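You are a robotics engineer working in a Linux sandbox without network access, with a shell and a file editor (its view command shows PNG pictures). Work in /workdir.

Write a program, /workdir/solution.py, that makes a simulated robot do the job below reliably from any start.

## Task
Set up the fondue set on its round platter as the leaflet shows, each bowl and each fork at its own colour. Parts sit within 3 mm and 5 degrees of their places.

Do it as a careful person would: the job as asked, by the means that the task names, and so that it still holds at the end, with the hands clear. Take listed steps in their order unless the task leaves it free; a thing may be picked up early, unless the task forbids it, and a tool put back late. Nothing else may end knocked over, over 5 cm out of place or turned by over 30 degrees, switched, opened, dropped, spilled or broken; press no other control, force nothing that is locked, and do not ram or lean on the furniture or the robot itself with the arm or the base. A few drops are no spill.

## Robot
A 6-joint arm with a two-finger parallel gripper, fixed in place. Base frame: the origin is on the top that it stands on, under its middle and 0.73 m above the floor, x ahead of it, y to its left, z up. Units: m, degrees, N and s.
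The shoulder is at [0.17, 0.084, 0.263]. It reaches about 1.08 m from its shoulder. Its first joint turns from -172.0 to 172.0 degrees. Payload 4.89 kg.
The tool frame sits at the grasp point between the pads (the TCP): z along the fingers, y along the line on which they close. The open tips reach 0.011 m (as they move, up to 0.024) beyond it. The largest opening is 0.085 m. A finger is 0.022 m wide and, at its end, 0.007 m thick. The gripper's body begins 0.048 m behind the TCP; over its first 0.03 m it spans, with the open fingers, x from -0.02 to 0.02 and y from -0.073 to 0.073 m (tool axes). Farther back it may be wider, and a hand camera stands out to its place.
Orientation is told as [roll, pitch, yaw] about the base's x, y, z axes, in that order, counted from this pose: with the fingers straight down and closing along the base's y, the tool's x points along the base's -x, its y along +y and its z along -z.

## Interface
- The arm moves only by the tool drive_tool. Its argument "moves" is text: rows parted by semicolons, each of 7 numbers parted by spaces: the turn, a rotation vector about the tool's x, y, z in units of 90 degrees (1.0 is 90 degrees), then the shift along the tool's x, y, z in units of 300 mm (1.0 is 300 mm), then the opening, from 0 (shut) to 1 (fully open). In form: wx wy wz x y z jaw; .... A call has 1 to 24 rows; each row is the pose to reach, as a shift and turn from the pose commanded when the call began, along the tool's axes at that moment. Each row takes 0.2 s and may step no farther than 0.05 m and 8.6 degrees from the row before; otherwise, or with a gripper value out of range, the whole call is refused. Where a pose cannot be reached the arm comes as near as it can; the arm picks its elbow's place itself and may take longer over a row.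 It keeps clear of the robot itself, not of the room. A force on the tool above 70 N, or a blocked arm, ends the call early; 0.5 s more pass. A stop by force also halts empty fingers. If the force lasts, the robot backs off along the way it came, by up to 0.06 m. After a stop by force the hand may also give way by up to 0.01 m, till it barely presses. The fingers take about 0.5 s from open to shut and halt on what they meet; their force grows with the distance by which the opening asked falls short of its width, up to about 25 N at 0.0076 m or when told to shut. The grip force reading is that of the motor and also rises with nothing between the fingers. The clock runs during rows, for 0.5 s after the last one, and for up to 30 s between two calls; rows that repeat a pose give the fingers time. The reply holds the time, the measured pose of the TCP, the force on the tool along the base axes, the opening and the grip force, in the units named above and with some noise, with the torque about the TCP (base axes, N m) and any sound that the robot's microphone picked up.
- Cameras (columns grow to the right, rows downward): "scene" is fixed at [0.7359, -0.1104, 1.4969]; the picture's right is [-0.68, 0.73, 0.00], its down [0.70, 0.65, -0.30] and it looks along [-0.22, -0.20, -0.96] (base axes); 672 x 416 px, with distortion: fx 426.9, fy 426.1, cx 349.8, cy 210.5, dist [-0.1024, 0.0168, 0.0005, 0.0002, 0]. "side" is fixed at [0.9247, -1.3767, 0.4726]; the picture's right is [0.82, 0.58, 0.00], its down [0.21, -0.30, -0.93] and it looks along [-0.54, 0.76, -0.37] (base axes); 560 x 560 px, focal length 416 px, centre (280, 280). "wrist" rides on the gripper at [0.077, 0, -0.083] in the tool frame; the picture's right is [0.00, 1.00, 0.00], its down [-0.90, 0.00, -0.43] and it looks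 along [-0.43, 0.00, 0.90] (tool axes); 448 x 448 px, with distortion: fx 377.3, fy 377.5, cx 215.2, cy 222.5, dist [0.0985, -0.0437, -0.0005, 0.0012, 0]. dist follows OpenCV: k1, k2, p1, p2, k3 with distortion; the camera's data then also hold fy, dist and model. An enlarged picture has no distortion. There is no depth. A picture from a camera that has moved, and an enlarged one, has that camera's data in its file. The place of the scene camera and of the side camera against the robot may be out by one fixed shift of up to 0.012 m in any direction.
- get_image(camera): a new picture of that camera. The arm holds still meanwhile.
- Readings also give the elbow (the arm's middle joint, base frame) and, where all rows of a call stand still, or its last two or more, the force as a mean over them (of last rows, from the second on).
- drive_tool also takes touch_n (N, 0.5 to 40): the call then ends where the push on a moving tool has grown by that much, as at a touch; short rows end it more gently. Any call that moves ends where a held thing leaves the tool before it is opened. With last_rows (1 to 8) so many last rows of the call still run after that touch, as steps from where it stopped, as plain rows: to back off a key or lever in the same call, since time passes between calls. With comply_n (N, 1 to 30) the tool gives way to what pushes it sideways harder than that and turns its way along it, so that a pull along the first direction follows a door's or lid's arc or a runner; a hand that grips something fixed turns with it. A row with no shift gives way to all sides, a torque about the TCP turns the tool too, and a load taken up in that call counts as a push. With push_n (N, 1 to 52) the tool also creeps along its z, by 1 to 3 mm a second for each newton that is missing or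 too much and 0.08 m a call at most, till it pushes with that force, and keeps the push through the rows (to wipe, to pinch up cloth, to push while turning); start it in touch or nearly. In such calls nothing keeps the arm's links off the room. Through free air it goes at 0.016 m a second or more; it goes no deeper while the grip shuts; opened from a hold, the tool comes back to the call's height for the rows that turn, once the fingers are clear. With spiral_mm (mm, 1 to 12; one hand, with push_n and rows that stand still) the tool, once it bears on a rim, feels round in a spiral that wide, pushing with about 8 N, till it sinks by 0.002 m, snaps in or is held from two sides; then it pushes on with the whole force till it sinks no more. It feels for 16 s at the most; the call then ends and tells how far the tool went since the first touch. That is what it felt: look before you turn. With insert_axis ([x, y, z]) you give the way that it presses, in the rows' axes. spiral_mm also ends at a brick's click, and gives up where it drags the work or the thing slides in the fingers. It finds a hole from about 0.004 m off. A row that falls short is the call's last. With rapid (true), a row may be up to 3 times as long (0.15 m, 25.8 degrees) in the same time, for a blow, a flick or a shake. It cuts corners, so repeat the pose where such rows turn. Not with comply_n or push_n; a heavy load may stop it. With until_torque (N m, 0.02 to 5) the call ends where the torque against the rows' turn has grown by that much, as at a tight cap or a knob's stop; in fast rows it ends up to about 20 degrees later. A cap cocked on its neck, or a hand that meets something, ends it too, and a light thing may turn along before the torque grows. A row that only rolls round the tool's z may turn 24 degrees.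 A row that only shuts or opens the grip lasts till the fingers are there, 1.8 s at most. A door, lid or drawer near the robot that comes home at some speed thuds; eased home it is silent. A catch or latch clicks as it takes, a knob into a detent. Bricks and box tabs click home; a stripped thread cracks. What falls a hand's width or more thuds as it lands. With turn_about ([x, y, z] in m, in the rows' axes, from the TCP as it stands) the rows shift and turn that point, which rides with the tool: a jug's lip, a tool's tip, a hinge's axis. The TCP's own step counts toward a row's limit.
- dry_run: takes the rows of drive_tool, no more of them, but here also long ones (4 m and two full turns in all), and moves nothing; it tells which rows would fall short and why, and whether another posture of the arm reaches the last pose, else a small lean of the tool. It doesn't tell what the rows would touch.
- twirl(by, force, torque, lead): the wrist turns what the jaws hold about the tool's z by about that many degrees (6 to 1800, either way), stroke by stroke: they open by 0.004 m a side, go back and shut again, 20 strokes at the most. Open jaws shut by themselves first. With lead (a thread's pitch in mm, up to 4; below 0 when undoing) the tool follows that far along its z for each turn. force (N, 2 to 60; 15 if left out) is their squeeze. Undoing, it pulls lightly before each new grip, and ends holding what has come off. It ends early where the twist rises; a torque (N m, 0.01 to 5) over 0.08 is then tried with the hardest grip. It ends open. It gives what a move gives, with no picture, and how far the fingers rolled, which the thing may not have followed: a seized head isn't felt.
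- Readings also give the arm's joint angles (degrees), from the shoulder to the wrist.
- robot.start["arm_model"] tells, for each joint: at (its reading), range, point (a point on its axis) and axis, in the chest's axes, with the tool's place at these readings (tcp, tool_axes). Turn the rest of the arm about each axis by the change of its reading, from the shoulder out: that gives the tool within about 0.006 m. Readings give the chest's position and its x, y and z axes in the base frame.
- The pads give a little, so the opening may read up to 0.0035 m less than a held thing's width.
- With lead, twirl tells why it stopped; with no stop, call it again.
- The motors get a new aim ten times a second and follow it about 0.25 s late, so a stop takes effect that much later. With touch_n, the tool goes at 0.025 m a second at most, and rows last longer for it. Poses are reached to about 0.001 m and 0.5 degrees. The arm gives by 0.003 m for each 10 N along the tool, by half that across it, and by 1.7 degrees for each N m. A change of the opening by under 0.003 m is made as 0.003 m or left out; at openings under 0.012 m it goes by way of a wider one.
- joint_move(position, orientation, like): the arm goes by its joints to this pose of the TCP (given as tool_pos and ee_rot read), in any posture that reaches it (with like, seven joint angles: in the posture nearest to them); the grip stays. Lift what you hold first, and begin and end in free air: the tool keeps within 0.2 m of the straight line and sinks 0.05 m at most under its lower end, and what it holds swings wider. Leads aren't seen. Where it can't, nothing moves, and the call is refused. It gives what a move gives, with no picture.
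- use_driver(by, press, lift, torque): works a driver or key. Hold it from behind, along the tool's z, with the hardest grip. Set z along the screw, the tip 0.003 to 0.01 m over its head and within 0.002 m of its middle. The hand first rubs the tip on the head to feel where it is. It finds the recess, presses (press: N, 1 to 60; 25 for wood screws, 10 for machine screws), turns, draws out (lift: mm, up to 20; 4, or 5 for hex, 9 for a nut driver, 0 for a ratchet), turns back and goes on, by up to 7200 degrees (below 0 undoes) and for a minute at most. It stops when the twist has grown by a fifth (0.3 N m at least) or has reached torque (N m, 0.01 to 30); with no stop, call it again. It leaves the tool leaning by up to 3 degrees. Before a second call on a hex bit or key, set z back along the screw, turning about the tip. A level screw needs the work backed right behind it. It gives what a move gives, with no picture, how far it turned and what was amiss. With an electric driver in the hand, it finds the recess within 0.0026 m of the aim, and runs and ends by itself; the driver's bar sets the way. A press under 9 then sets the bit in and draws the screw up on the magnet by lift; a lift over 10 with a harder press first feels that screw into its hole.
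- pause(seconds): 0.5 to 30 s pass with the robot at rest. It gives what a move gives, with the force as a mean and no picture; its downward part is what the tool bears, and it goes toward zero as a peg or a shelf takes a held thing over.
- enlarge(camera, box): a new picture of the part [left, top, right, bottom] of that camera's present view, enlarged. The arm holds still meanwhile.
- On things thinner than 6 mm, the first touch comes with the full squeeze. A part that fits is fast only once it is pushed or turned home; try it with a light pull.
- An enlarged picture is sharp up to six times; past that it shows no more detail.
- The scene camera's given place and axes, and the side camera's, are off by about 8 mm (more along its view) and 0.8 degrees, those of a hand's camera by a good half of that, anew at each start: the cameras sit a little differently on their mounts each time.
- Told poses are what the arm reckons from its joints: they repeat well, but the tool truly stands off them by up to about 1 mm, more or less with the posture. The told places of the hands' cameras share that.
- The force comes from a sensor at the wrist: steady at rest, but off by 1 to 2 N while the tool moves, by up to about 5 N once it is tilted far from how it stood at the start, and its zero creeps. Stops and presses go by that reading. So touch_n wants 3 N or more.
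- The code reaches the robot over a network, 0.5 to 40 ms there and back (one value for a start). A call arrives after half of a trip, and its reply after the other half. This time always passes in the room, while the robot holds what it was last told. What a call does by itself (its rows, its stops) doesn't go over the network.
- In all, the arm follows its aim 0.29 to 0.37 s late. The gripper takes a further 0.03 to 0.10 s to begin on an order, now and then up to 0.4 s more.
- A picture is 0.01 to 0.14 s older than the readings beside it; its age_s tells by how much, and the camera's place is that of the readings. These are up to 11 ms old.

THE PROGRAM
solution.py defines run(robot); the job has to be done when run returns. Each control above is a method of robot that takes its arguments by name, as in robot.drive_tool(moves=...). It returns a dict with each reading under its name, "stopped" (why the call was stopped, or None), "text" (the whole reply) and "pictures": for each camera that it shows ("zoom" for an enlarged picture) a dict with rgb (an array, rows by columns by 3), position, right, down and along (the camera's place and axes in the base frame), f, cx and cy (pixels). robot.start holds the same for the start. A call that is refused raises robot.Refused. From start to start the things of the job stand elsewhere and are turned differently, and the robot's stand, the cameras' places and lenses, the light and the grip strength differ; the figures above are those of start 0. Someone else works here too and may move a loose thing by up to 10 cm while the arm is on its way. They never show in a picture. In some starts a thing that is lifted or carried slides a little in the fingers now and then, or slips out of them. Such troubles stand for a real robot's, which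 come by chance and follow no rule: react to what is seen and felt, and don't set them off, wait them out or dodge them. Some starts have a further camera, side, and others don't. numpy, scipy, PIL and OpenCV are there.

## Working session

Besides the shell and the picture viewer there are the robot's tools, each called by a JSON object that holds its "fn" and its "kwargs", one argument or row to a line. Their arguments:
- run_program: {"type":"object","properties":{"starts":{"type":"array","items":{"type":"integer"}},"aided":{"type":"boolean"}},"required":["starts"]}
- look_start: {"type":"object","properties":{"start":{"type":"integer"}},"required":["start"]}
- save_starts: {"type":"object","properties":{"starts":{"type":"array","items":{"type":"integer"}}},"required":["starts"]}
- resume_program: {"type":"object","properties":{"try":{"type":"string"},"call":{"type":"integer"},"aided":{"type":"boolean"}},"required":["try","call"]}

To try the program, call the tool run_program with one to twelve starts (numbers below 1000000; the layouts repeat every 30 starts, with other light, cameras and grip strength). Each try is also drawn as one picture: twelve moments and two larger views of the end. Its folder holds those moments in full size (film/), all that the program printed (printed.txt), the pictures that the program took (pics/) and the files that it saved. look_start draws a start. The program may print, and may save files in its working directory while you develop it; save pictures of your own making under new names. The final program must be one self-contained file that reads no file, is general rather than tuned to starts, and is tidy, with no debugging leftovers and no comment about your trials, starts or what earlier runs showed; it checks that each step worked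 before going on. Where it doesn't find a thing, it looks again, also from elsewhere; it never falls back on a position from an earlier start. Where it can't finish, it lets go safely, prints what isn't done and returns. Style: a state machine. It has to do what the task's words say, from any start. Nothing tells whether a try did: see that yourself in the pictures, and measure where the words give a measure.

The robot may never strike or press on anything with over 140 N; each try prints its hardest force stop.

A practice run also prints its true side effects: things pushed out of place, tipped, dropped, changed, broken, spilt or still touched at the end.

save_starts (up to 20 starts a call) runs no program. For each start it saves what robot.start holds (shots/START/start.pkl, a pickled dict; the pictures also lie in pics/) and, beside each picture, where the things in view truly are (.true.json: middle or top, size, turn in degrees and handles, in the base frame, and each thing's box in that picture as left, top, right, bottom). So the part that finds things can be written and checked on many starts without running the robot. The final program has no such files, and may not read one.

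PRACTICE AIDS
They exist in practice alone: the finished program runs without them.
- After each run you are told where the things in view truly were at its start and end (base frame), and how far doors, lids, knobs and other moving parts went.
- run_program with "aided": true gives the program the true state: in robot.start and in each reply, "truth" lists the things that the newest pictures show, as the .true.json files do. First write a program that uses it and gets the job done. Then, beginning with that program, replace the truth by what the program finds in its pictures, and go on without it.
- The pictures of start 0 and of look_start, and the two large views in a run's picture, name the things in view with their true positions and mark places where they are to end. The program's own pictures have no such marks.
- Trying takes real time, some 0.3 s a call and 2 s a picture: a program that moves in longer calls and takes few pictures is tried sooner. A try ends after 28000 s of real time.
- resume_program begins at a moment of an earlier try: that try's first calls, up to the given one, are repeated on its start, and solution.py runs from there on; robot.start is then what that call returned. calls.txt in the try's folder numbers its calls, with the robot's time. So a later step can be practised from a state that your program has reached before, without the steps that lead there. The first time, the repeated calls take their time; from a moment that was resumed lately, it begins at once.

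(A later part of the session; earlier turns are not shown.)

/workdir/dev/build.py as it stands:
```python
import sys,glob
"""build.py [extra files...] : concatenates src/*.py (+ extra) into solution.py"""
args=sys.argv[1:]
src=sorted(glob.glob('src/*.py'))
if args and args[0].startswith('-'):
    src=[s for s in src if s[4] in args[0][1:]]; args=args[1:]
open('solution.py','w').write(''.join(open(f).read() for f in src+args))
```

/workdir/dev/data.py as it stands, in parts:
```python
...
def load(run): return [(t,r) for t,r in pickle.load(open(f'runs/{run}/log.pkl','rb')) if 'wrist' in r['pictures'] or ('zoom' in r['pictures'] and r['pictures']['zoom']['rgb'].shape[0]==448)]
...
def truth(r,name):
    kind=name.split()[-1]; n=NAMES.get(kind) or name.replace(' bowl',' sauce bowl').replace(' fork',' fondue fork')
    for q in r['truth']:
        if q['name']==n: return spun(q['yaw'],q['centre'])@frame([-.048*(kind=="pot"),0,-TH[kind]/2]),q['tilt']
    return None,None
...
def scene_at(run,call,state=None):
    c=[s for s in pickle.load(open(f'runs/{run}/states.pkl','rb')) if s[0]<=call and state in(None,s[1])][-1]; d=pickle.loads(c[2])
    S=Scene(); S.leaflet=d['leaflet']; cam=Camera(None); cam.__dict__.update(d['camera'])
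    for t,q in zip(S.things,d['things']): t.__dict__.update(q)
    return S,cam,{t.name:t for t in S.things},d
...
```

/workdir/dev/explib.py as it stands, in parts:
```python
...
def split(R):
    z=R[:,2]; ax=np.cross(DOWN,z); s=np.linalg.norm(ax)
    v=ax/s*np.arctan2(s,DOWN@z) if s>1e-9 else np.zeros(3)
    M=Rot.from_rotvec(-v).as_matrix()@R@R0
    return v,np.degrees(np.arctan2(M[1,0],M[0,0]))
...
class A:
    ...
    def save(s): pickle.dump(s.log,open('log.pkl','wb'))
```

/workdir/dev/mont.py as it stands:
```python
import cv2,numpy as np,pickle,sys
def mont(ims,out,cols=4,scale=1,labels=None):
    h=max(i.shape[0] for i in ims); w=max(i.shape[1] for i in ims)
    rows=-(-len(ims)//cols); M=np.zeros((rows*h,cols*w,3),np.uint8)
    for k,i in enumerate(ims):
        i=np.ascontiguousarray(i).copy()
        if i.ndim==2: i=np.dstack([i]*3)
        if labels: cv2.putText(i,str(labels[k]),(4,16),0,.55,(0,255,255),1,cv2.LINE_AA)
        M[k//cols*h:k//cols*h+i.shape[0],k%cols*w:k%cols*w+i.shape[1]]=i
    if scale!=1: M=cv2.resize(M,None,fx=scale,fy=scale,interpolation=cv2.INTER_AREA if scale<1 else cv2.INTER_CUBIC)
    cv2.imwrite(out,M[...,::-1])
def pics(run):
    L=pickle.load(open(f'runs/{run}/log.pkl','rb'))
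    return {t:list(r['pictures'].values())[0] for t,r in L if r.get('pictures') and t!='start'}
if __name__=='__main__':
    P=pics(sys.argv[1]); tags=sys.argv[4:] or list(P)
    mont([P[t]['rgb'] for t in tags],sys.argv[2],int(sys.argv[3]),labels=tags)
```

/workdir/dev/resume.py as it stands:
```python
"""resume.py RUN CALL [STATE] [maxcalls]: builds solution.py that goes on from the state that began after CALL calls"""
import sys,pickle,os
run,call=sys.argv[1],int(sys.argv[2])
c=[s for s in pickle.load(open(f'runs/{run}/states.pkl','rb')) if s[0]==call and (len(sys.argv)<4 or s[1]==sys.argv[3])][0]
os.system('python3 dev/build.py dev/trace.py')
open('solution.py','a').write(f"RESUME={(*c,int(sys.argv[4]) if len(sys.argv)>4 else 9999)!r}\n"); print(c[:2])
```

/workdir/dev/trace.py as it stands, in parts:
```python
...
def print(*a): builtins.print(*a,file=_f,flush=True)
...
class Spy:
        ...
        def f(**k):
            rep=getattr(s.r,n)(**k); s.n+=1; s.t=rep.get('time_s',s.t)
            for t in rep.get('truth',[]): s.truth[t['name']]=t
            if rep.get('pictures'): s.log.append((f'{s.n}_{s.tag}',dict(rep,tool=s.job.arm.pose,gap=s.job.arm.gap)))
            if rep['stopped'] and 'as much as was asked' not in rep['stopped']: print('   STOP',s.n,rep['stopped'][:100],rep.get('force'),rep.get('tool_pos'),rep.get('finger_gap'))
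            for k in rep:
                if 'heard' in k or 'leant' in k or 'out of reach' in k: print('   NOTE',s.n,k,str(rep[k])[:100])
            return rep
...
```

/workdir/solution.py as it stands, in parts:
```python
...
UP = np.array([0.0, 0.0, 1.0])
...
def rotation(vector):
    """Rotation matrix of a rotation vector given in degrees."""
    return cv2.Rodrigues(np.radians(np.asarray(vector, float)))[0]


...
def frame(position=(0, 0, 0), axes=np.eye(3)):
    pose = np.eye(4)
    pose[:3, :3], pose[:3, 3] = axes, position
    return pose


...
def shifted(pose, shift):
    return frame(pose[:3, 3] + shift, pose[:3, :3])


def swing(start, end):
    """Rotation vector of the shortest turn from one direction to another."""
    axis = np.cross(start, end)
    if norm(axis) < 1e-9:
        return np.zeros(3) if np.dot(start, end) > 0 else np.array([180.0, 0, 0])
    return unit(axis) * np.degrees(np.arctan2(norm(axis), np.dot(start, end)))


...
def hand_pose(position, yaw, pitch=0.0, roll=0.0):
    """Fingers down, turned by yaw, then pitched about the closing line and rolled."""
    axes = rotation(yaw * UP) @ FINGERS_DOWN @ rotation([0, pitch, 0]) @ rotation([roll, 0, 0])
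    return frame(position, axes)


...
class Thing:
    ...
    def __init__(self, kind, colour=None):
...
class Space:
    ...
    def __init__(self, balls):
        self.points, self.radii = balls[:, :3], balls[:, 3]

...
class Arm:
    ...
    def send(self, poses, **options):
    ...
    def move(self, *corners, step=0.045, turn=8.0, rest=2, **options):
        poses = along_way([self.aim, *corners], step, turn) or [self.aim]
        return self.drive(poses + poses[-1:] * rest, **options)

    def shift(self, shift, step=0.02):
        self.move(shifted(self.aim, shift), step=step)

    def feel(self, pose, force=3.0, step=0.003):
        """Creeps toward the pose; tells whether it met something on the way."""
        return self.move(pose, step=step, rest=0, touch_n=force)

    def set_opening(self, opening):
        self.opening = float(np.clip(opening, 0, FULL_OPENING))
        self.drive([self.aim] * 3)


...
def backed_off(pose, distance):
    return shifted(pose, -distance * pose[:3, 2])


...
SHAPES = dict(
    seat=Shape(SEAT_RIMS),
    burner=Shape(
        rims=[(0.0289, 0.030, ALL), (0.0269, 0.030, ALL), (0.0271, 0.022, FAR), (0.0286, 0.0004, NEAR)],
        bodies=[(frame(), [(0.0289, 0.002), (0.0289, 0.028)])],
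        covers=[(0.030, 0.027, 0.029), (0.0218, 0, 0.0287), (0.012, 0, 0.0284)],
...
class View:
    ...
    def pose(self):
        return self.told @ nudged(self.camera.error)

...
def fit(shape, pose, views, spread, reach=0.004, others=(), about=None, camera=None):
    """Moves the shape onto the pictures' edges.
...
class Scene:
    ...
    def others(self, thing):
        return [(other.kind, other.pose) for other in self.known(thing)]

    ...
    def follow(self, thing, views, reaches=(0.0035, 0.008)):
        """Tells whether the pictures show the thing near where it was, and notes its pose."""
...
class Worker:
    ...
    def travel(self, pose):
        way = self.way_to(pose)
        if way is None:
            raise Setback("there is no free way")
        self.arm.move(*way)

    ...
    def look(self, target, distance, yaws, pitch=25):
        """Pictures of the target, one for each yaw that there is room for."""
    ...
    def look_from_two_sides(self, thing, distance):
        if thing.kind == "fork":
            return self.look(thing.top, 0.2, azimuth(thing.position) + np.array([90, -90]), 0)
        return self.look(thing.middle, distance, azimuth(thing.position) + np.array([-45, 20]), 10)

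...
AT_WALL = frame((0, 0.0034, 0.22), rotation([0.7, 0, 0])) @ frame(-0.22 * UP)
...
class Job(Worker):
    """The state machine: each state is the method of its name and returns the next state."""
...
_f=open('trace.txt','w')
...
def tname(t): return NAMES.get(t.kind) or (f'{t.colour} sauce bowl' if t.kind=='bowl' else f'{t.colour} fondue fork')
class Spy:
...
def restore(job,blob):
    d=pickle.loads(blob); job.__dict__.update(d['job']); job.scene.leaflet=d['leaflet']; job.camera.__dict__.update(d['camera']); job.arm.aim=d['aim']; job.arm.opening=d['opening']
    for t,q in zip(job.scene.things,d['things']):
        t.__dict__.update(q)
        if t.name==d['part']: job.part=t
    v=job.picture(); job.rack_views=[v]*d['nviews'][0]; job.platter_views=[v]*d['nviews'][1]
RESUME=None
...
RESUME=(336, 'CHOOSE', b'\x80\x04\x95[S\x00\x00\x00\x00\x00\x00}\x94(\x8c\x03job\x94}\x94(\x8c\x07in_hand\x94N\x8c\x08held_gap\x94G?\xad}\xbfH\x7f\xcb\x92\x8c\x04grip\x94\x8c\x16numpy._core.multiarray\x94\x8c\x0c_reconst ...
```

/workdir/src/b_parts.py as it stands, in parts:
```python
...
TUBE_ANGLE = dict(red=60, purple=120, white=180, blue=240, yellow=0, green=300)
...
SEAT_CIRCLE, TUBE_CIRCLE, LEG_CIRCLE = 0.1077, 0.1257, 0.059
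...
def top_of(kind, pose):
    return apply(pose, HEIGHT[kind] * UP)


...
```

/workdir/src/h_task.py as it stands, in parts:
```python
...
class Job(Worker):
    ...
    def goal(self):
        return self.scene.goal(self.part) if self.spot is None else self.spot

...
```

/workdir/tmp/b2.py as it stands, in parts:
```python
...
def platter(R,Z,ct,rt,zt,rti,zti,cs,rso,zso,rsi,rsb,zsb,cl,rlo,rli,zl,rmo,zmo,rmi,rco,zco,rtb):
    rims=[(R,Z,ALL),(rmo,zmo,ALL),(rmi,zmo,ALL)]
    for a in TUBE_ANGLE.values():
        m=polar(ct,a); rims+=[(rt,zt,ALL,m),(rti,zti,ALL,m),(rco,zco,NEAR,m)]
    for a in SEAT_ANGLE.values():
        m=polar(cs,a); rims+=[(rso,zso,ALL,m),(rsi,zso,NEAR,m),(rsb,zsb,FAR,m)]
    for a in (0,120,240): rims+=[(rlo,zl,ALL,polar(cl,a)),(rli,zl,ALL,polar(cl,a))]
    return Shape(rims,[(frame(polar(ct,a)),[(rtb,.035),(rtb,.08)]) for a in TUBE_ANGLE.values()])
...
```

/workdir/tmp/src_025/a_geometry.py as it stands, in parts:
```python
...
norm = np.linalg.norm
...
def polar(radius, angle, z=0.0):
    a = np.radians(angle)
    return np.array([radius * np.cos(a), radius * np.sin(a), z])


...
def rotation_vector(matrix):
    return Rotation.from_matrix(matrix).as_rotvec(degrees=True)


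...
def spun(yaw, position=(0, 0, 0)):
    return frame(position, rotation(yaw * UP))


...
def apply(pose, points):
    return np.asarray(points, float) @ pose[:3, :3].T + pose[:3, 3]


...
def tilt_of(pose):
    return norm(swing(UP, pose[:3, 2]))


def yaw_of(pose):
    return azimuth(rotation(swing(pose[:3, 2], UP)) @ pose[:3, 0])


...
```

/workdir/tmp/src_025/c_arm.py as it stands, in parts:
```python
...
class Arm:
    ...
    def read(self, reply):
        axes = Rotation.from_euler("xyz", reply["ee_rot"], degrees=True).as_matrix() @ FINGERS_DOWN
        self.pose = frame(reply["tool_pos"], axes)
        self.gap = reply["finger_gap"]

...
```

```bash
cd /workdir; grep -v -E "CHOOSE|APPROACH|GRASP|LIFT|CARRY|RELEASE" runs/027_start95/trace.txt | cut -c1-175
```

```text
 352 INSERT    cpu 0.3 yellow fork [ 310.5 -358.8   89.8] t0.2 gap 12.5 [vs truth [ 3.2 -1.  67.8] y0.0 t1]
 361 CHECK     cpu 0.7 yellow fork [ 307.6 -359.8   22. ] t0.8 gap 25.3 [vs truth [ 0.6 -1.5  0. ] y0.0 t1] err [4.4 0.1 0.8 0. ] placed False
 366 STRAIGHTEN cpu 0.0 yellow fork [ 307.6 -359.8   22. ] t0.8 gap 12.5 [vs truth [ 0.6 -0.5  0. ] y0.0 t1]
 374 CHECK     cpu 0.7 yellow fork [ 308.2 -359.8   22.1] t0.7 gap 25.3 [vs truth [ 0.9 -2.   0.1] y0.0 t1] err [4.5 0.2 0.7 0. ] placed False
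 379 STRAIGHTEN cpu 0.0 yellow fork [ 308.2 -359.8   22.1] t0.7 gap 12.5 [vs truth [-0.1 -2.   0.1] y0.0 t1]
 387 CHECK     cpu 0.7 yellow fork [ 308.2 -358.8   22.3] t3.2 gap 25.3 [vs truth [ 0.7 -1.5  0.1] y0.0 t3] err [12.   0.1  3.2  0. ] placed False
 392 STRAIGHTEN cpu 0.0 yellow fork [ 308.2 -358.8   22.3] t3.2 gap 12.5 [vs truth [ 4.7 -6.5  0.1] y0.0 t1]
 400 CHECK     cpu 0.7 yellow fork [ 308.1 -359.9   22.1] t0.6 gap 25.3 [vs truth [ 0.9 -2.   0.1] y0.0 t1] err [4.1 0.2 0.6 0. ] placed True
 420 INSERT    cpu 0.3 blue fork [ 405.5 -554.2   88.7] t0.3 gap 12.5 [vs truth [-2.9 -1.1 66.7] y0.0 t1]
 429 CHECK     cpu 0.7 blue fork [ 406.8 -554.8   22.1] t1.0 gap 25.3 [vs truth [-0.3 -1.2  0.1] y0.0 t1] err [4.4 0.2 1.  0. ] placed False
 435 STRAIGHTEN cpu 0.0 blue fork [ 406.8 -554.8   22.1] t1.0 gap 12.5 [vs truth [-0.3 -1.2  0.1] y0.0 t1]
 443 CHECK     cpu 0.7 blue fork [ 406.8 -554.5   22.1] t1.0 gap 25.3 [vs truth [-0.2 -1.1  0.1] y0.0 t1] err [4.4 0.3 1.  0. ] placed False
 449 STRAIGHTEN cpu 0.0 blue fork [ 406.8 -554.5   22.1] t1.0 gap 12.5 [vs truth [-0.2 -1.1  0.1] y0.0 t1]
 457 CHECK     cpu 0.6 blue fork [ 407.  -554.5   22.2] t1.0 gap 25.3 [vs truth [-0.  -1.1  0.2] y0.0 t1] err [4.3 0.3 1.  0. ] placed False
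 463 STRAIGHTEN cpu 0.0 blue fork [ 407.  -554.5   22.2] t1.0 gap 12.5 [vs truth [ 1.  -1.1  0.2] y0.0 t1]
 471 CHECK     cpu 0.7 blue fork [ 407.4 -553.9   22.2] t3.7 gap 25.3 [vs truth [ 0.3 -1.1 -0. ] y0.0 t4] err [13.6  0.2  3.7  0. ] placed False
 492 INSERT    cpu 0.3 blue fork [ 405.2 -553.8   89. ] t0.4 gap 12.5 [vs truth [-2.1 -2.2 67. ] y0.0 t1]
 501 CHECK     cpu 0.7 blue fork [ 406.8 -554.8   22.2] t1.2 gap 25.3 [vs truth [ 0.1 -1.   0.1] y0.0 t1] err [5.1 0.3 1.2 0. ] placed False
 507 STRAIGHTEN cpu 0.0 blue fork [ 406.8 -554.8   22.2] t1.2 gap 12.5 [vs truth [ 1.1 -2.   0.1] y0.0 t1]
 515 CHECK     cpu 0.6 blue fork [ 406.2 -554.8   22.3] t2.3 gap 25.3 [vs truth [ 0.9 -1.9  0.2] y0.0 t2] err [8.8 0.2 2.3 0. ] placed False
 521 STRAIGHTEN cpu 0.0 blue fork [ 406.2 -554.8   22.3] t2.3 gap 12.5 [vs truth [ 2.9 -1.9  0.2] y0.0 t1]
 529 CHECK     cpu 0.6 blue fork [ 406.9 -555.    22.1] t1.1 gap 25.3 [vs truth [-0.  -1.3  0.1] y0.0 t1] err [4.7 0.2 1.1 0. ] placed False
 535 STRAIGHTEN cpu 0.0 blue fork [ 406.9 -555.    22.1] t1.1 gap 12.5 [vs truth [-0.  -1.3  0.1] y0.0 t1]
 543 CHECK     cpu 0.6 blue fork [ 406.5 -554.6   22.1] t1.3 gap 25.3 [vs truth [-0.1 -1.   0.1] y0.0 t1] err [4.9 0.2 1.3 0. ] placed True
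 564 INSERT    cpu 0.3 red fork [ 196.8 -415.3   88.8] t0.2 gap 12.5 [vs truth [-1.1 -2.  66.8] y0.0 t0]
 573 CHECK     cpu 0.6 red fork [ 198.4 -415.5   22.2] t4.4 gap 25.3 [vs truth [ 0.6 -1.2 -0.1] y0.0 t4] err [15.9  0.4  4.4  0. ] placed False
STRAIGHTEN: there is no free way
 579 STRAIGHTEN cpu 0.0 red fork [ 198.4 -415.5   22.2] t4.4 gap 25.3 [vs truth [ 0.6 -1.2 -0.1] y0.0 t4]
 579 RECOVER   cpu 0.0 red fork [ 198.4 -415.5   22.2] t4.4 gap 25.3 [vs truth [ 0.6 -1.2 -0.1] y0.0 t4]
 583 SURVEY    cpu 2.1 doubt: 
 587 SURVEY    cpu 0.0 doubt: 
 602 INSERT    cpu 0.3 white fork [ 294.5 -610.6   88.9] t0.1 gap 12.5 [vs truth [ 3.6 -0.5 66.9] y0.0 t1]
 611 CHECK     cpu 0.6 white fork [ 293.1 -609.    22. ] t2.2 gap 25.3 [vs truth [ 0.6 -0.7 -0.1] y0.0 t2] err [8.3 0.  2.2 0. ] placed False
 616 STRAIGHTEN cpu 0.0 white fork [ 293.1 -609.    22. ] t2.2 gap 12.5 [vs truth [-1.4 -1.7 -0.1] y0.0 t1]
 625 CHECK     cpu 0.6 white fork [ 291.7 -609.9   22.1] t4.4 gap 25.3 [vs truth [ 0.5 -0.8 -0.3] y0.0 t4] err [15.6  0.5  4.4  0. ] placed False
 630 STRAIGHTEN cpu 0.0 white fork [ 291.7 -609.9   22.1] t4.4 gap 12.5 [vs truth [ 9.5  0.2 -0.3] y0.0 t1]
 639 CHECK     cpu 0.6 white fork [ 291.  -610.6   22.3] t4.1 gap 25.3 [vs truth [ 0.2 -1.  -0. ] y0.0 t4] err [14.   0.2  4.1  0. ] placed False
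 644 STRAIGHTEN cpu 0.0 white fork [ 291.  -610.6   22.3] t4.1 gap 12.5 [vs truth [ 8.2  0.  -0. ] y0.0 t1]
 653 CHECK     cpu 0.6 white fork [ 292.7 -609.2   22.2] t1.6 gap 25.3 [vs truth [ 0.4 -0.4  0.2] y0.0 t1] err [5.2 0.3 1.6 0. ] placed True
 673 INSERT    cpu 0.3 red fork [ 195.6 -414.9   89.4] t0.0 gap 12.5 [vs truth [-3.3 -0.9 67.4] y0.0 t1]
 682 CHECK     cpu 0.7 red fork [ 197.7 -414.9   22. ] t0.8 gap 25.3 [vs truth [ 0.3 -1.1 -0.1] y0.0 t1] err [4.3 0.  0.8 0. ] placed False
 688 STRAIGHTEN cpu 0.0 red fork [ 197.7 -414.9   22. ] t0.8 gap 12.5 [vs truth [ 0.3 -1.1 -0.1] y0.0 t1]
 696 CHECK     cpu 0.6 red fork [ 198.3 -414.6   22. ] t0.6 gap 25.0 [vs truth [ 0.5 -0.9 -0. ] y0.0 t1] err [4.2 0.  0.6 0. ] placed False
 702 STRAIGHTEN cpu 0.0 red fork [ 198.3 -414.6   22. ] t0.6 gap 12.5 [vs truth [ 0.5 -0.9 -0. ] y0.0 t1]
 710 CHECK     cpu 0.6 red fork [ 197.6 -415.    22.1] t0.9 gap 25.0 [vs truth [ 0.4 -1.1  0.1] y0.0 t1] err [4.4 0.1 0.9 0. ] placed False
 716 STRAIGHTEN cpu 0.0 red fork [ 197.6 -415.    22.1] t0.9 gap 12.5 [vs truth [ 0.4 -1.1  0.1] y0.0 t1]
 724 CHECK     cpu 0.6 red fork [ 197.4 -415.5   22. ] t0.9 gap 25.0 [vs truth [ 0.2 -1.4 -0. ] y0.0 t1] err [4.5 0.  0.9 0. ] placed True
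 745 INSERT    cpu 0.3 green fork [ 415.3 -430.3   89.1] t0.3 gap 12.5 [vs truth [-0.9 -2.6 67.1] y0.0 t1]
 754 CHECK     cpu 0.6 green fork [ 414.9 -429.4   22.3] t1.2 gap 25.3 [vs truth [ 0.2 -1.6  0.3] y0.0 t1] err [4.9 0.4 1.2 0. ] placed False
 760 STRAIGHTEN cpu 0.0 green fork [ 414.9 -429.4   22.3] t1.2 gap 12.5 [vs truth [ 1.2 -1.6  0.3] y0.0 t1]
 768 CHECK     cpu 0.6 green fork [ 414.9 -429.4   22.2] t1.1 gap 25.3 [vs truth [ 0.  -1.7  0.2] y0.0 t1] err [4.6 0.2 1.1 0. ] placed False
 774 STRAIGHTEN cpu 0.0 green fork [ 414.9 -429.4   22.2] t1.1 gap 12.5 [vs truth [ 1.  -1.7  0.2] y0.0 t1]
 782 CHECK     cpu 0.6 green fork [ 413.8 -430.    22.3] t2.7 gap 25.3 [vs truth [ 0.1 -2.   0.2] y0.0 t2] err [9.8 0.1 2.7 0. ] placed False
 788 STRAIGHTEN cpu 0.0 green fork [ 413.8 -430.    22.3] t2.7 gap 12.5 [vs truth [ 3.1 -2.   0.2] y0.0 t1]
 796 CHECK     cpu 0.7 green fork [ 415.1 -429.3   22.4] t0.9 gap 25.3 [vs truth [ 0.9 -1.7  0.4] y0.0 t1] err [4.1 0.4 0.9 0. ] placed True
 817 INSERT    cpu 0.3 purple fork [ 189.3 -540.4   88.4] t0.1 gap 12.5 
 826 CHECK     cpu 0.7 purple fork [ 190.8 -540.    22. ] t0.5 gap 25.3  err [4.2 0.  0.5 0. ] placed False
 832 STRAIGHTEN cpu 0.0 purple fork [ 190.8 -540.    22. ] t0.5 gap 12.5 
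 840 CHECK     cpu 0.6 purple fork [ 188.5 -540.8   22.1] t1.9 gap 25.3  err [7.3 0.1 1.9 0. ] placed False
 846 STRAIGHTEN cpu 0.0 purple fork [ 188.5 -540.8   22.1] t1.9 gap 12.5 
 854 CHECK     cpu 0.7 purple fork [ 190.2 -540.8   21.9] t0.4 gap 25.3  err [3.2 0.1 0.4 0. ] placed True
 860 SURVEY    cpu 3.6 doubt: white bowl
 864 SURVEY    cpu 0.4 doubt: 
 868 SURVEY    cpu 0.0 doubt: 
 868 RETURN_RACK cpu 0.3 rack [ 250. -160.    0.] yaw 6.4 pulled -0.005
The fondue set is set up.
 879 FINISH    cpu 0.0 
```

```bash
cd /workdir; cat > tmp/fy.py <<'E'
exec(open('dev/data.py').read())
import os
A=[]
for run in sorted(sum((glob.glob(f'runs/{a}*') for a in sys.argv[1:]),[])):
    L=pickle.load(open(run+'/log.pkl','rb')); T={}
    for t,r in L:
        for q in r.get('truth',[]): T[q['name']]=q
    S,cam,N,d=scene_at(os.path.basename(run),9999)
    if 'fondue platter' not in T or S.platter.pose is None: continue
    P=T['fondue platter']; pp=spun(yaw_of(S.platter.pose),np.array(P['centre'])*[1,1,0])
    for c,a in TUBE_ANGLE.items():
        q=T.get(f'{c} fondue fork'); f=N[f'{c} fork']
        if q and f.placed and q['tilt']<3:
            o=(np.array(q['centre'])-apply(pp,polar(TUBE_CIRCLE,a)))[:2]*1000; g=S.goal(f)
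            A.append([int(run.split('start')[1]),a,q['yaw']-yaw_of(pp),q['tilt'],norm(o),1000*norm((f.top-top_of('fork',g))[:2]),tilt_of(f.pose)])
A=np.array(A); np.save('tmp/fy.npy',A)
import matplotlib; 
E
sed -i '$d' tmp/fy.py; python3 tmp/fy.py 023 024 025; python3 - <<'E'
import numpy as np
A=np.load('/workdir/tmp/fy.npy'); print(len(A))
y=(A[:,2]+90)%180-90
for lo in range(-30,30,4):
    m=(y>=lo)&(y<lo+4)
    if m.any(): print(lo,m.sum(),len(set(A[m,0])),'truth mid %.2f tilt %.2f cap %.2f (min %.1f) lean %.2f'%(A[m,4].mean(),A[m,3].mean(),A[m,5].mean(),A[m,5].min(),A[m,6].mean()))
for a in range(0,360,60):
    m=A[:,1]==a
    if m.any(): print(a,m.sum(),A[m,4].mean().round(2),A[m,5].mean().round(2))
E
```

```text
147
-18 1 1 truth mid 3.26 tilt 1.00 cap 4.69 (min 4.7) lean 0.72
-10 3 2 truth mid 3.41 tilt 1.00 cap 5.20 (min 4.3) lean 0.99
-6 3 3 truth mid 2.61 tilt 1.00 cap 4.47 (min 3.5) lean 0.87
-2 123 30 truth mid 3.01 tilt 1.00 cap 4.93 (min 3.2) lean 0.89
2 5 5 truth mid 3.12 tilt 1.00 cap 5.08 (min 3.8) lean 0.92
6 3 2 truth mid 3.38 tilt 1.00 cap 4.96 (min 4.5) lean 0.73
10 4 2 truth mid 4.83 tilt 2.00 cap 9.50 (min 9.0) lean 2.26
14 4 4 truth mid 3.26 tilt 1.25 cap 6.15 (min 4.2) lean 1.15
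0 29 3.05 5.26
60 29 3.25 5.15
180 29 3.36 5.15
240 30 2.96 4.87
300 30 2.78 5.05
```

```bash
cd /workdir; cat > dev/exp_wall.py <<'E'

def run(robot):
    r=Spy(robot); job=r.job=Job.__new__(Job); Job.__init__(job,r); r.n=RESUME[0]; restore(job,RESUME[2]); arm,S=job.arm,job.scene
    N={t.name:t for t in S.things}
    def measure(f,tag,ax):
        r.tag=tag; goal=S.goal(f); f.pose=frame(goal[:3,3],ax[:3,:3]); R=S.platter.pose[:3,:3].T
        va=job.look_from_two_sides(f,.3); S.follow(S.platter,va); S.follow(f,va); ca=(R@(f.top-top_of('fork',S.goal(f))))[:2]*1000; pa=f.pose
        vs=[]
        for yaw,pitch in YAWS: vs+=job.look(apply(goal,.12*UP),.27,[yaw],pitch)
        S.follow(S.platter,vs); goal=S.goal(f); pose=pa; sh=SHAPES['fork']
        for _ in range(2): pose=fit(sh,pose,vs,[.003,.003,.0003,3,3,.01],.0017,S.others(f),pose@frame(.12*UP))
        q=r.truth.get(tname(f)); o=lambda z:((R@(apply(pose,z*UP)-goal[:3,3]))[:2]*1000).round(1)
        print(f"{f.name[:2]} {tag}: A{ca.round(1)} B tip{o(0)} edge{o(.06)} cap{o(.23)} l{tilt_of(pose):.2f} | T{(R@(np.array(q['centre'])-r.truth['fondue platter']['centre']-goal[:3,3]+S.platter.position)*1000)[:2].round(1)} t{q['tilt']} y{q['yaw']:.0f}")
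        f.pose=frame(pose[:3,3],rotation(swing(UP,pose[:3,2]))@ax[:3,:3]) ; f.pose=shifted(f.pose,(pa[:3,3]+.23*pa[:3,2]-f.top)*[1,1,0])
    try:
      for name,trials in PLAN:
        f=N[name]; job.part=f; ax=spun(yaw_of(S.platter.pose)-90); measure(f,'asis',ax)
        for yaw,h,lead in trials:
            goal=S.goal(f); cap=.2215*UP; grip=hand_pose(cap,0)
            P=f.pose@grip
            job.travel(backed_off(P,.06)); arm.set_opening(.025); arm.feel(P,5,.005); arm.set_opening(0)
            arm.shift(.004*UP,step=.002); ax=spun(yaw_of(S.platter.pose)-90+yaw)
            way=-ax[:3,0]*np.sign(h)
            def at(c,lean): return frame(goal[:3,3]+cap+.004*UP+c*way,rotation(lean*np.cross(way,UP))@ax[:3,:3])@frame(-cap)@grip
            arm.move(at(0,0),step=.002,turn=3)
            arm.move(at(abs(h)/1000,lead),step=.002,turn=1); arm.feel(shifted(arm.aim,-.012*UP),step=.0015)
            arm.set_opening(.025); arm.move(backed_off(arm.aim,.06),step=.02)
            measure(f,f'y{yaw}_h{h}_l{lead}',ax)
    except Exception: print(traceback.format_exc())
    _f.flush(); builtins.print(open('trace.txt').read())
YAWS=[(-90,30),(-20,10),(60,35)]
PLAN=[('green fork',[(0,3.4,.7),(0,3.4,0),(0,2.8,0),(0,4,0),(0,-3.4,.7),(0,-3.4,0),(0,-4,0),(0,-2.8,0),(15,3.4,.7),(15,3.4,0),(15,4,0),(30,3.4,0),(30,4,0),(45,3.4,0),(45,4,0),(22,3.4,0),(22,4,0),(0,0,0),(0,0,0),(0,1,0)])]
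E
sed -i 's/way=-ax\[:3,0\]\*np.sign(h)/way=-ax[:3,0]*(1 if h>=0 else -1)/' dev/exp_wall.py
python3 dev/resume.py 025_start92 495 CHOOSE; cat dev/exp_wall.py >> solution.py
```

```text
(495, 'CHOOSE')
```

{"fn": "resume_program", "kwargs": {
  "try": "025_start92",
  "call": 495,
  "aided": true
}}

```text
start 92: the program ran to its end; ended at 1560 s after 432 calls; force stops 0; side effects: none; picture: runs/028_start92/film.png
truly, at the start (base frame, m): fondue platter middle [0.254, -0.482, 0.041], turned 86.0 degrees; spirit burner middle [0.394, -0.196, 0.023], turned 170.0 degrees; burner top middle [0.307, -0.264, 0.02], turned 90.0 degrees; iron pot stand middle [0.365, -0.739, 0.052], turned 92.0 degrees; fondue pot middle [0.135, -0.859, 0.05], turned 118.0 degrees; splash ring middle [0.384, -0.917, 0.022], turned 160.0 degrees; red sauce bowl middle [0.307, -0.112, 0.026], turned 90.0 degrees; red fondue fork middle [0.2, -0.17, 0.123], turned 90.0 degrees; yellow sauce bowl middle [0.497, -0.21, 0.018], turned 55.0 degrees; yellow fondue fork middle [0.199, -0.05, 0.123], turned 90.0 degrees; green sauce bowl middle [0.265, -0.013, 0.026], turned 139.0 degrees; green fondue fork middle [0.2, -0.25, 0.123], turned 90.0 degrees; blue sauce bowl middle [0.384, -0.041, 0.026], turned 89.0 degrees; blue fondue fork middle [0.199, -0.09, 0.123], turned 90.0 degrees; white sauce bowl middle [0.395, -0.112, 0.026], turned 90.0 degrees; white fondue fork middle [0.2, -0.13, 0.123], turned 90.0 degrees
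truly, at the end (base frame, m): fondue platter middle [0.254, -0.482, 0.041], turned 86.0 degrees; spirit burner middle [0.254, -0.482, 0.037], turned 167.0 degrees; burner top middle [0.254, -0.482, 0.057], turned 87.0 degrees; iron pot stand middle [0.254, -0.483, 0.066], turned 87.0 degrees; fondue pot middle [0.28, -0.442, 0.145], turned 57.0 degrees; splash ring middle [0.254, -0.482, 0.195], turned 147.0 degrees; red sauce bowl middle [0.147, -0.476, 0.04], turned 12.0 degrees; red fondue fork middle [0.146, -0.412, 0.137], turned 87.0 degrees; yellow sauce bowl middle [0.206, -0.385, 0.04], turned 22.0 degrees; yellow fondue fork middle [0.259, -0.356, 0.137], turned 86.0 degrees; green sauce bowl middle [0.314, -0.392, 0.04], turned 106.0 degrees; green fondue fork middle [0.36, -0.425, 0.137], turned 82.0 degrees; blue sauce bowl middle [0.363, -0.489, 0.04], turned 71.0 degrees; blue fondue fork middle [0.357, -0.551, 0.137], turned 87.0 degrees; white sauce bowl middle [0.302, -0.579, 0.04], turned 132.0 degrees; white fondue fork middle [0.244, -0.608, 0.137], turned 87.0 degrees
gr asis: A[0.1 3.9] B tip[0.2 2.2] edge[0.2 2.7] cap[0.1 4.2] l0.49 | T[-0.4  2.4] t1 y86
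gr y0_h3.4_l0.7: A[-0.5  3.2] B tip[0.7 2. ] edge[0.4 2.4] cap[-0.4  3.4] l0.43 | T[-0.3  1.4] t1 y86
gr y0_h3.4_l0: A[0.3 3. ] B tip[0.3 2.3] edge[0.4 2.5] cap[0.4 3.1] l0.19 | T[-0.3  1.4] t1 y86
gr y0_h2.8_l0: A[-0.1 16.2] B tip[ 0.3 -1.3] edge[0.3 3.3] cap[ 0.  16.5] l4.44 | T[0.4 6.5] t5 y87
gr y0_h4_l0: A[-0.2  3.7] B tip[0.2 1.7] edge[0.2 2.3] cap[0.2 3.9] l0.54 | T[-0.4  2.4] t1 y87
gr y0_h-3.4_l0.7: A[-0.  -4.8] B tip[ 0.1 -1.7] edge[ 0.1 -2.4] cap[ 0.1 -4.5] l0.72 | T[-0.1 -3.6] t1 y87
gr y0_h-3.4_l0: A[-0.  16.3] B tip[ 0.1 -1.6] edge[0.  3.1] cap[-0.1 16.5] l4.49 | T[-0.7  6.4] t5 y87
gr y0_h-4_l0: A[ 0.2 -4.4] B tip[ 0.  -1.3] edge[ 0.1 -2.1] cap[ 0.3 -4.4] l0.77 | T[-0.  -3.6] t1 y87
gr y0_h-2.8_l0: A[-0.1 -2.2] B tip[ 0.3 -1.3] edge[ 0.2 -1.5] cap[ 0.2 -1.8] l0.13 | T[-0.1 -2.6] t0 y87
gr y15_h3.4_l0.7: A[-1.   3.4] B tip[0.3 2.1] edge[0.  2.6] cap[-0.8  3.8] l0.49 | T[-0.3  1.4] t1 y102
gr y15_h3.4_l0: A[-1.   3.4] B tip[0.3 1.9] edge[0.1 2.4] cap[-0.6  3.8] l0.51 | T[-0.4  2.4] t1 y102
gr y15_h4_l0: A[-0.7  3.5] B tip[0.1 1.8] edge[-0.1  2.3] cap[-0.7  3.7] l0.51 | T[-0.3  1.4] t1 y102
gr y30_h3.4_l0: A[-3.8 12.2] B tip[ 0.6 -0.5] edge[-0.6  2.9] cap[-3.7 12.4] l3.39 | T[-1.6  5.3] t4 y117
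gr y30_h4_l0: A[-1.9  3.5] B tip[-0.2  1.3] edge[-0.6  1.9] cap[-1.7  3.8] l0.72 | T[-1.3  1.3] t1 y117
gr y45_h3.4_l0: A[-4.5 11.1] B tip[ 0.6 -0.2] edge[-0.8  2.8] cap[-4.5 11.2] l3.11 | T[-2.5  4.3] t3 y132
gr y45_h4_l0: A[-2.4  2.9] B tip[-0.9  1.5] edge[-1.2  1.9] cap[-2.1  3.1] l0.51 | T[-1.4  1.3] t1 y131
gr y22_h3.4_l0: A[-0.4  3.7] B tip[-0.   1.7] edge[-0.1  2.3] cap[-0.5  3.8] l0.53 | T[-0.4  1.4] t1 y108
gr y22_h4_l0: A[-2.   4.5] B tip[-0.3  1.4] edge[-0.7  2.2] cap[-1.9  4.7] l0.93 | T[-1.4  2.3] t1 y108
gr y0_h0_l0: A[-0.  16.2] B tip[ 0.3 -2. ] edge[0.2 2.8] cap[-0.1 16.5] l4.59 | T[-0.6  6.4] t5 y87
gr y0_h0_l0: A[ 0.1 16.1] B tip[ 0.5 -1.4] edge[0.5 3.2] cap[ 0.4 16.4] l4.44 | T[0.4 6.5] t5 y84
gr y0_h1_l0: A[ 0.1 16.2] B tip[ 0.5 -1.9] edge[0.4 2.9] cap[ 0.2 16.4] l4.57 | T[0.4 6.4] t5 y82
```

```bash
cd /workdir
cat > dev/exp_wall.py <<'E'

def run(robot):
    r=Spy(robot); job=r.job=Job.__new__(Job); Job.__init__(job,r); r.n=RESUME[0]; restore(job,RESUME[2]); arm,S=job.arm,job.scene
    N={t.name:t for t in S.things}
    def measure(f,tag,ax):
        r.tag=tag; goal=S.goal(f); f.pose=frame(goal[:3,3],ax[:3,:3]); R=ax[:3,:3].T
        va=job.look_from_two_sides(f,.3); S.follow(S.platter,va); S.follow(f,va); ca=(R@(f.top-top_of('fork',S.goal(f))))[:2]*1000
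        q=r.truth.get(tname(f))
        print(f"{f.name[:2]} {tag}: A{ca.round(1)} l{tilt_of(f.pose):.2f} | T{(R@(np.array(q['centre'])-r.truth['fondue platter']['centre']-goal[:3,3]+S.platter.position)*1000)[:2].round(1)} t{q['tilt']} y{q['yaw']:.0f} z{q['centre'][2]}")
    def F(): return np.round(arm.send([arm.aim]*3)['force'],1)
    try:
      for name,yaw0,trials in PLAN:
        f=N[name]; job.part=f; ax=spun(yaw_of(S.platter.pose)-90+yaw0); measure(f,'asis',ax)
        for k,(yaw,up,h,lead) in enumerate(trials):
            goal=S.goal(f); cap=.2215*UP; grip=hand_pose(cap,0)
            P=f.pose@grip
            job.travel(backed_off(P,.06)); arm.set_opening(.025); arm.feel(P,5,.005); arm.set_opening(0)
            arm.shift(.004*UP,step=.002); ax=spun(yaw_of(S.platter.pose)-90+yaw)
            way=-ax[:3,0]*(1 if h>=0 else -1)
            def at(c,lean,z): return frame(goal[:3,3]+cap+z*UP+c*way,rotation(lean*np.cross(way,UP))@ax[:3,:3])@frame(-cap)@grip
            arm.move(at(0,0,.004),step=.002,turn=3)
            if k<2: f0=F(); p0=arm.pose[:3,3]-arm.aim[:3,3]
            arm.feel(shifted(arm.aim,-.012*UP),step=.0015); z=arm.aim[2,3]-at(0,0,0)[2,3]
            if k<2: print('  free',f0,(p0*1000).round(1),'touch',F(),((arm.pose[:3,3]-arm.aim[:3,3])*1000).round(1),round(z*1000,1))
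            arm.shift(up/1000*UP)
            if k<2: print('  up',F(),((arm.pose[:3,3]-arm.aim[:3,3])*1000).round(1))
            arm.move(at(abs(h)/1000,lead,z+up/1000),step=.002,turn=1)
            arm.set_opening(.025); arm.move(backed_off(arm.aim,.06),step=.02)
            measure(f,f'y{yaw} z{z*1000:.1f} up{up} h{h} l{lead}',ax)
    except Exception: print(traceback.format_exc())
    _f.flush(); builtins.print(open('trace.txt').read())
PLAN=[('green fork',15,[(y,u,h,l) for y in (15,0) for h in (4,3.5,3) for l in (0,.7) for u in (1,2)]+[(0,1,-3.5,0),(0,1,-3,.7),(0,1,0,0),(0,1,0,0)])]
E
python3 dev/resume.py 027_start95 860 CHOOSE; cat dev/exp_wall.py >> solution.py
```

```text
(860, 'CHOOSE')
```

{"fn": "resume_program", "kwargs": {
  "try": "027_start95",
  "call": 860,
  "aided": true
}}

```text
start 95: the program ran to its end; ended at 2353 s after 461 calls; force stops 0; side effects: none; picture: runs/029_start95/film.png
truly, at the start (base frame, m): fondue platter middle [0.301, -0.483, 0.041], turned 86.0 degrees; spirit burner middle [0.531, -0.201, 0.015], turned 21.0 degrees; burner top middle [0.355, -0.263, 0.02], turned 90.0 degrees; iron pot stand middle [0.502, -0.759, 0.047], turned 40.0 degrees; fondue pot middle [0.167, -0.821, 0.051], turned 173.0 degrees; splash ring middle [0.432, -0.934, 0.022], turned 5.0 degrees; red sauce bowl middle [0.333, -0.109, 0.026], turned 179.0 degrees; red fondue fork middle [0.247, -0.17, 0.123], turned 90.0 degrees; yellow sauce bowl middle [0.443, -0.187, 0.026], turned 90.0 degrees; yellow fondue fork middle [0.246, -0.05, 0.123], turned 90.0 degrees; green sauce bowl middle [0.355, -0.035, 0.026], turned 90.0 degrees; green fondue fork middle [0.247, -0.25, 0.123], turned 90.0 degrees; blue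 sauce bowl middle [0.462, -0.019, 0.026], turned 73.0 degrees; blue fondue fork middle [0.247, -0.09, 0.123], turned 90.0 degrees; white sauce bowl middle [0.463, -0.109, 0.026], turned -82.0 degrees; white fondue fork middle [0.247, -0.13, 0.123], turned 90.0 degrees
truly, at the end (base frame, m): fondue platter middle [0.301, -0.485, 0.041], turned 86.0 degrees; spirit burner middle [0.301, -0.485, 0.037], turned 48.0 degrees; burner top middle [0.301, -0.485, 0.057], turned 85.0 degrees; iron pot stand middle [0.302, -0.485, 0.066], turned 86.0 degrees; fondue pot middle [0.329, -0.445, 0.145], turned 55.0 degrees; splash ring middle [0.301, -0.485, 0.195], turned 25.0 degrees; red sauce bowl middle [0.194, -0.477, 0.04], turned 85.0 degrees; red fondue fork middle [0.202, -0.415, 0.137], turned 81.0 degrees; yellow sauce bowl middle [0.254, -0.388, 0.04], turned 11.0 degrees; yellow fondue fork middle [0.304, -0.36, 0.137], turned 102.0 degrees; green sauce bowl middle [0.362, -0.396, 0.04], turned 26.0 degrees; green fondue fork middle [0.419, -0.433, 0.137], turned 31.0 degrees; blue sauce bowl middle [0.409, -0.493, 0.04], turned 70.0 degrees; blue fondue fork middle [0.411, -0.555, 0.137], turned 101.0 degrees; white sauce bowl middle [0.349, -0.582, 0.04], turned -26.0 degrees; white fondue fork middle [0.292, -0.616, 0.137], turned 95.0 degrees
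gr asis: A[ 4.  -0.3] l0.93 | T[ 4.5 -0.3] t1 y98 z0.137
  free [0.2 1.3 0. ] [ 2.7 -1.7 -0.3] touch [0.5 0.6 0. ] [ 2.6 -1.4 -0. ] 0.4
  up [ 0.6  1.  -0.3] [ 2.5 -1.4 -0.1]
gr y15 z0.4 up1 h4 l0: A[-15.6   3.9] l4.51 | T[-6.5  1.3] t5 y97 z0.137
  free [-0.2  1.  -0.4] [ 2.5 -1.5  0.3] touch [0.4 0.7 0.5] [ 2.8 -1.9 -0. ] -0.1
  up [ 0.8  0.8 -0.2] [ 2.7 -1.9 -0.3]
gr y15 z-0.1 up2 h4 l0: A[-15.6   4. ] l4.62 | T[-6.7  1.6] t5 y91 z0.137
gr y15 z0.2 up1 h4 l0.7: A[-16.    4.4] l4.69 | T[-6.4  1.4] t5 y84 z0.137
gr y15 z0.1 up2 h4 l0.7: A[-15.8   4.4] l4.64 | T[-6.4  1.4] t5 y83 z0.137
gr y15 z-0.7 up1 h3.5 l0: A[-12.9  -3.9] l3.60 | T[-5.1 -3.1] t4 y84 z0.137
gr y15 z-0.3 up2 h3.5 l0: A[-0.6 -5.1] l1.12 | T[-0.4 -2.3] t1 y82 z0.137
gr y15 z0.8 up1 h3.5 l0.7: A[-15.9   4. ] l4.40 | T[-6.4  1.4] t5 y83 z0.137
gr y15 z-0.0 up2 h3.5 l0.7: A[-9.2 -7.4] l2.95 | T[-3.5 -3.4] t3 y83 z0.137
gr y15 z0.5 up1 h3 l0: A[15.9 -3.9] l4.61 | T[ 7.6 -1.3] t5 y84 z0.137
gr y15 z0.3 up2 h3 l0: A[-13.5  -3. ] l3.72 | T[-6.2 -1.5] t4 y84 z0.137
gr y15 z0.4 up1 h3 l0.7: A[16.2 -3.9] l4.77 | T[ 8.1 -1.1] t5 y86 z0.137
gr y15 z0.6 up2 h3 l0.7: A[-13.1  -3.7] l3.75 | T[-5.1 -1.9] t4 y66 z0.137
gr y0 z-0.3 up1 h4 l0: A[-2.6 -3.2] l0.96 | T[-0.5 -1.6] t1 y50 z0.137
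gr y0 z0.2 up2 h4 l0: A[-10.3  -8.2] l3.49 | T[-4.6 -3.9] t4 y50 z0.137
gr y0 z0.1 up1 h4 l0.7: A[-11.   -6.2] l3.54 | T[-4.8 -4.3] t3 y49 z0.137
gr y0 z0.4 up2 h4 l0.7: A[-9.2 -8.6] l3.36 | T[-3.7 -4.1] t3 y45 z0.137
gr y0 z-0.5 up1 h3.5 l0: A[-2.1 -2.9] l0.75 | T[ 0.2 -2.3] t1 y41 z0.137
gr y0 z0.4 up2 h3.5 l0: A[-11.1  -3.4] l3.25 | T[-5.3 -0.8] t3 y36 z0.137
gr y0 z-0.2 up1 h3.5 l0.7: A[-9.8 11.5] l4.02 | T[-4.3  4.5] t4 y32 z0.137
gr y0 z-0.1 up2 h3.5 l0.7: A[-10.4  -5.9] l3.15 | T[-4.  -1.8] t3 y32 z0.137
gr y0 z0.5 up1 h3 l0: A[11.9 -6.1] l3.74 | T[ 5.9 -2.3] t4 y31 z0.137
gr y0 z0.5 up2 h3 l0: A[-11.6  -3.4] l3.19 | T[-4.9 -1.5] t3 y31 z0.137
gr y0 z0.5 up1 h3 l0.7: A[-12.   -2.8] l3.11 | T[-5.1 -0.9] t3 y30 z0.137
gr y0 z-0.3 up2 h3 l0.7: A[ 8.  -8.7] l3.19 | T[ 4.2 -4.6] t3 y30 z0.137
gr y0 z0.3 up1 h-3.5 l0: A[ 3.2 -3.7] l0.89 | T[ 1.9 -2.4] t1 y31 z0.137
gr y0 z1.0 up1 h-3 l0.7: A[ 3.4 -3.2] l0.92 | T[ 1.9 -1.4] t1 y32 z0.137
gr y0 z0.6 up1 h0 l0: A[ 1.  -3.4] l0.54 | T[ 1.1 -1.7] t1 y32 z0.137
gr y0 z0.0 up1 h0 l0: A[10.5 -5.4] l3.26 | T[ 4.9 -2.3] t3 y31 z0.137
```

```bash
cd /workdir; cat > tmp/drift.py <<'E'
exec(open('dev/data.py').read())
for run in sys.argv[1:]:
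    L={int(t.split('_')[0]):r for t,r in pickle.load(open(f'runs/{run}/log.pkl','rb'))}
    out=[]
    for n,name,blob in pickle.load(open(f'runs/{run}/states.pkl','rb')):
        if n in L and name in('GRASP','CHOOSE','INSERT','STRAIGHTEN'):
            aim=pickle.loads(blob)['aim']; p=L[n]['tool']
            out.append(f"{n}{name[:2]} {((p-aim)[:3,3]*1000).round(1)} {rotation_vector(p[:3,:3]@aim[:3,:3].T).round(2)}")
    print(run); print('\n'.join(out[::max(1,len(out)//16)]))
E
python3 tmp/drift.py 025_start95 025_start92 027_start95; sed -n 858,864p runs/027_start95/calls.txt | cut -c1-150;  sed -n 335,340p runs/027_start95/calls.txt | cut -c1-150
```

```text
025_start95
24CH [ 0.3  0.3 -0.4] [-0.13 -0.15 -0.1 ]
57CH [ 1.  -0.2 -0.1] [ 0.29 -0.2  -0.28]
80GR [ 0.7  0.8 -0.2] [-0.06 -0.11 -0.03]
117CH [ 0.1 -0.1 -0.1] [-0.01 -0.17  0.08]
140GR [0.3 0.4 0.7] [0.07 0.07 0.17]
177CH [1.  0.4 0.1] [0.14 0.04 0.06]
200GR [0.9 0.2 0.9] [-0.    0.    0.07]
239GR [ 0.8  0.8 -0.8] [ 0.06 -0.04  0.02]
301CH [ 0.9  0.1 -0.4] [ 0.08 -0.06  0.17]
339GR [1.3 0.5 1. ] [-0.12  0.19  0.09]
364GR [1.2 0.4 0. ] [ 0.    0.   -0.03]
393GR [1.  0.1 0.9] [-0.21  0.08 -0.13]
422GR [ 1.2  0.2 -0.3] [ 0.07 -0.01 -0.33]
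447GR [1.1 0.1 0.5] [ 0.19  0.02 -0.08]
476GR [ 1.2 -0.6  0.5] [ 0.2   0.02 -0.13]
505GR [0.6 0.1 1.2] [ 0.01 -0.1  -0.03]
535CH [0.6 0.2 0.4] [ 0.02 -0.14 -0.01]
025_start92
24CH [0.7 0.2 0.1] [-0.13  0.01 -0.09]
44CH [ 0.5 -0.   0. ] [ 0.16 -0.16 -0.02]
62GR [ 0.2  0.3 -0.2] [-0.14  0.    0.  ]
86GR [ 0.4  0.3 -0.3] [-0.18 -0.06  0.27]
106GR [ 0.2 -0.1  0.2] [0.1  0.03 0.11]
126GR [-0.2  0.4 -0. ] [-0.07 -0.07 -0.02]
153GR [ 0.1 -0.2  0.1] [0.21 0.08 0.16]
173GR [0.2 0.1 0.1] [ 0.03 -0.1   0.08]
193GR [-0.  -0.1 -0.3] [-0.08 -0.2   0.12]
213GR [ 0.2  0.2 -0. ] [ 0.17 -0.2   0.11]
245CH [ 0.8 -0.5 -0. ] [0.14 0.17 0.11]
272CH [ 0.4 -0.6  0.1] [ 0.01 -0.14  0.  ]
306CH [ 0.4 -0.6  0.6] [-0.   -0.   -0.01]
334CH [ 0.3 -0.4 -0.4] [-0.21 -0.08 -0.05]
348GR [ 0.7 -0.4  0.1] [ 0.1  -0.01 -0.08]
370CH [ 0.2 -0.  -0.4] [-0.03 -0.2   0.1 ]
385IN [ 0.7 -0.1 -0. ] [-0.06 -0.01  0.13]
398GR [ 0.7 -0.3 -0.6] [-0.01 -0.2   0.05]
420CH [ 0.9 -0.5 -0.1] [ 0.02 -0.03  0.03]
435IN [ 0.7 -0.2  0.4] [ 0.11  0.08 -0.1 ]
448GR [ 0.7 -0.2 -0.4] [ 0.1  -0.01  0.03]
470CH [0.4 0.4 0.1] [-0.05  0.12  0.1 ]
485IN [ 0.8 -0.  -0.4] [-0.16  0.01  0.13]
503CH [0.9 0.  0.4] [-0.21  0.06  0.04]
027_start95
337CH [0.9 0.  0.5] [0.06 0.08 0.02]
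352IN [ 0.9  0.3 -0. ] [ 0.09 -0.15 -0.08]
379ST [ 1.2 -0.3  0. ] [ 0.27 -0.16 -0.12]
405CH [1.3 0.3 0. ] [-0.07 -0.06 -0.18]
420IN [ 0.9 -0.4 -0.1] [ 0.07 -0.16  0.07]
449ST [ 0.9 -0.1  0.1] [ 0.06 -0.08  0.06]
477CH [ 1.3 -0.6  0. ] [ 0.18 -0.24 -0.06]
492IN [ 1.3 -0.5 -0.4] [ 0.01 -0.27  0.11]
521ST [ 1.2 -1.1 -0.5] [-0.12  0.16 -0.14]
549CH [ 1.1 -1.2  0.2] [-0.02 -0.14 -0.12]
564IN [ 1.6 -0.5  0.3] [ 0.32 -0.03 -0.13]
587CH [ 1.8 -0.6 -0.2] [ 0.15 -0.12 -0.14]
602IN [ 0.7 -0.9 -0.4] [-0.05  0.05 -0.02]
630ST [ 1.1 -0.7  0.4] [ 0.09  0.04 -0.11]
658CH [ 1.7 -0.7 -0.1] [ 0.13 -0.05 -0.1 ]
673IN [ 2.4 -0.4 -0.4] [-0.24 -0.05 -0.13]
702ST [ 2.3 -1.   0.3] [ 0.   -0.    0.04]
730CH [ 2.3 -1.4  0.4] [ 0.13 -0.05 -0.18]
745IN [ 2.3 -1.2 -0.3] [ 0.08 -0.09 -0.42]
774ST [ 2.9 -1.6  0.1] [-0.    0.14  0.03]
802CH [ 2.6 -1.5 -0.3] [-0.28  0.01 -0.29]
817IN [ 2.1 -0.5  0.2] [-0.12 -0.16 -0.3 ]
846ST [ 2.7 -1.4  0.1] [-0.06 -0.13 -0.12]
868CH [ 2.5 -1.6  0.2] [ 0.   0.  -0.2]
858 1440.7 s drive_tool
859 1442.4 s drive_tool
860 1442.4 s get_image
861 1446.5 s drive_tool
862 1446.5 s get_image
863 1449.6 s drive_tool
864 1449.6 s get_image
335 512.8 s drive_tool
336 512.8 s get_image
337 512.8 s get_image
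338 516.4 s drive_tool
339 518.1 s drive_tool
340 518.1 s get_image
```

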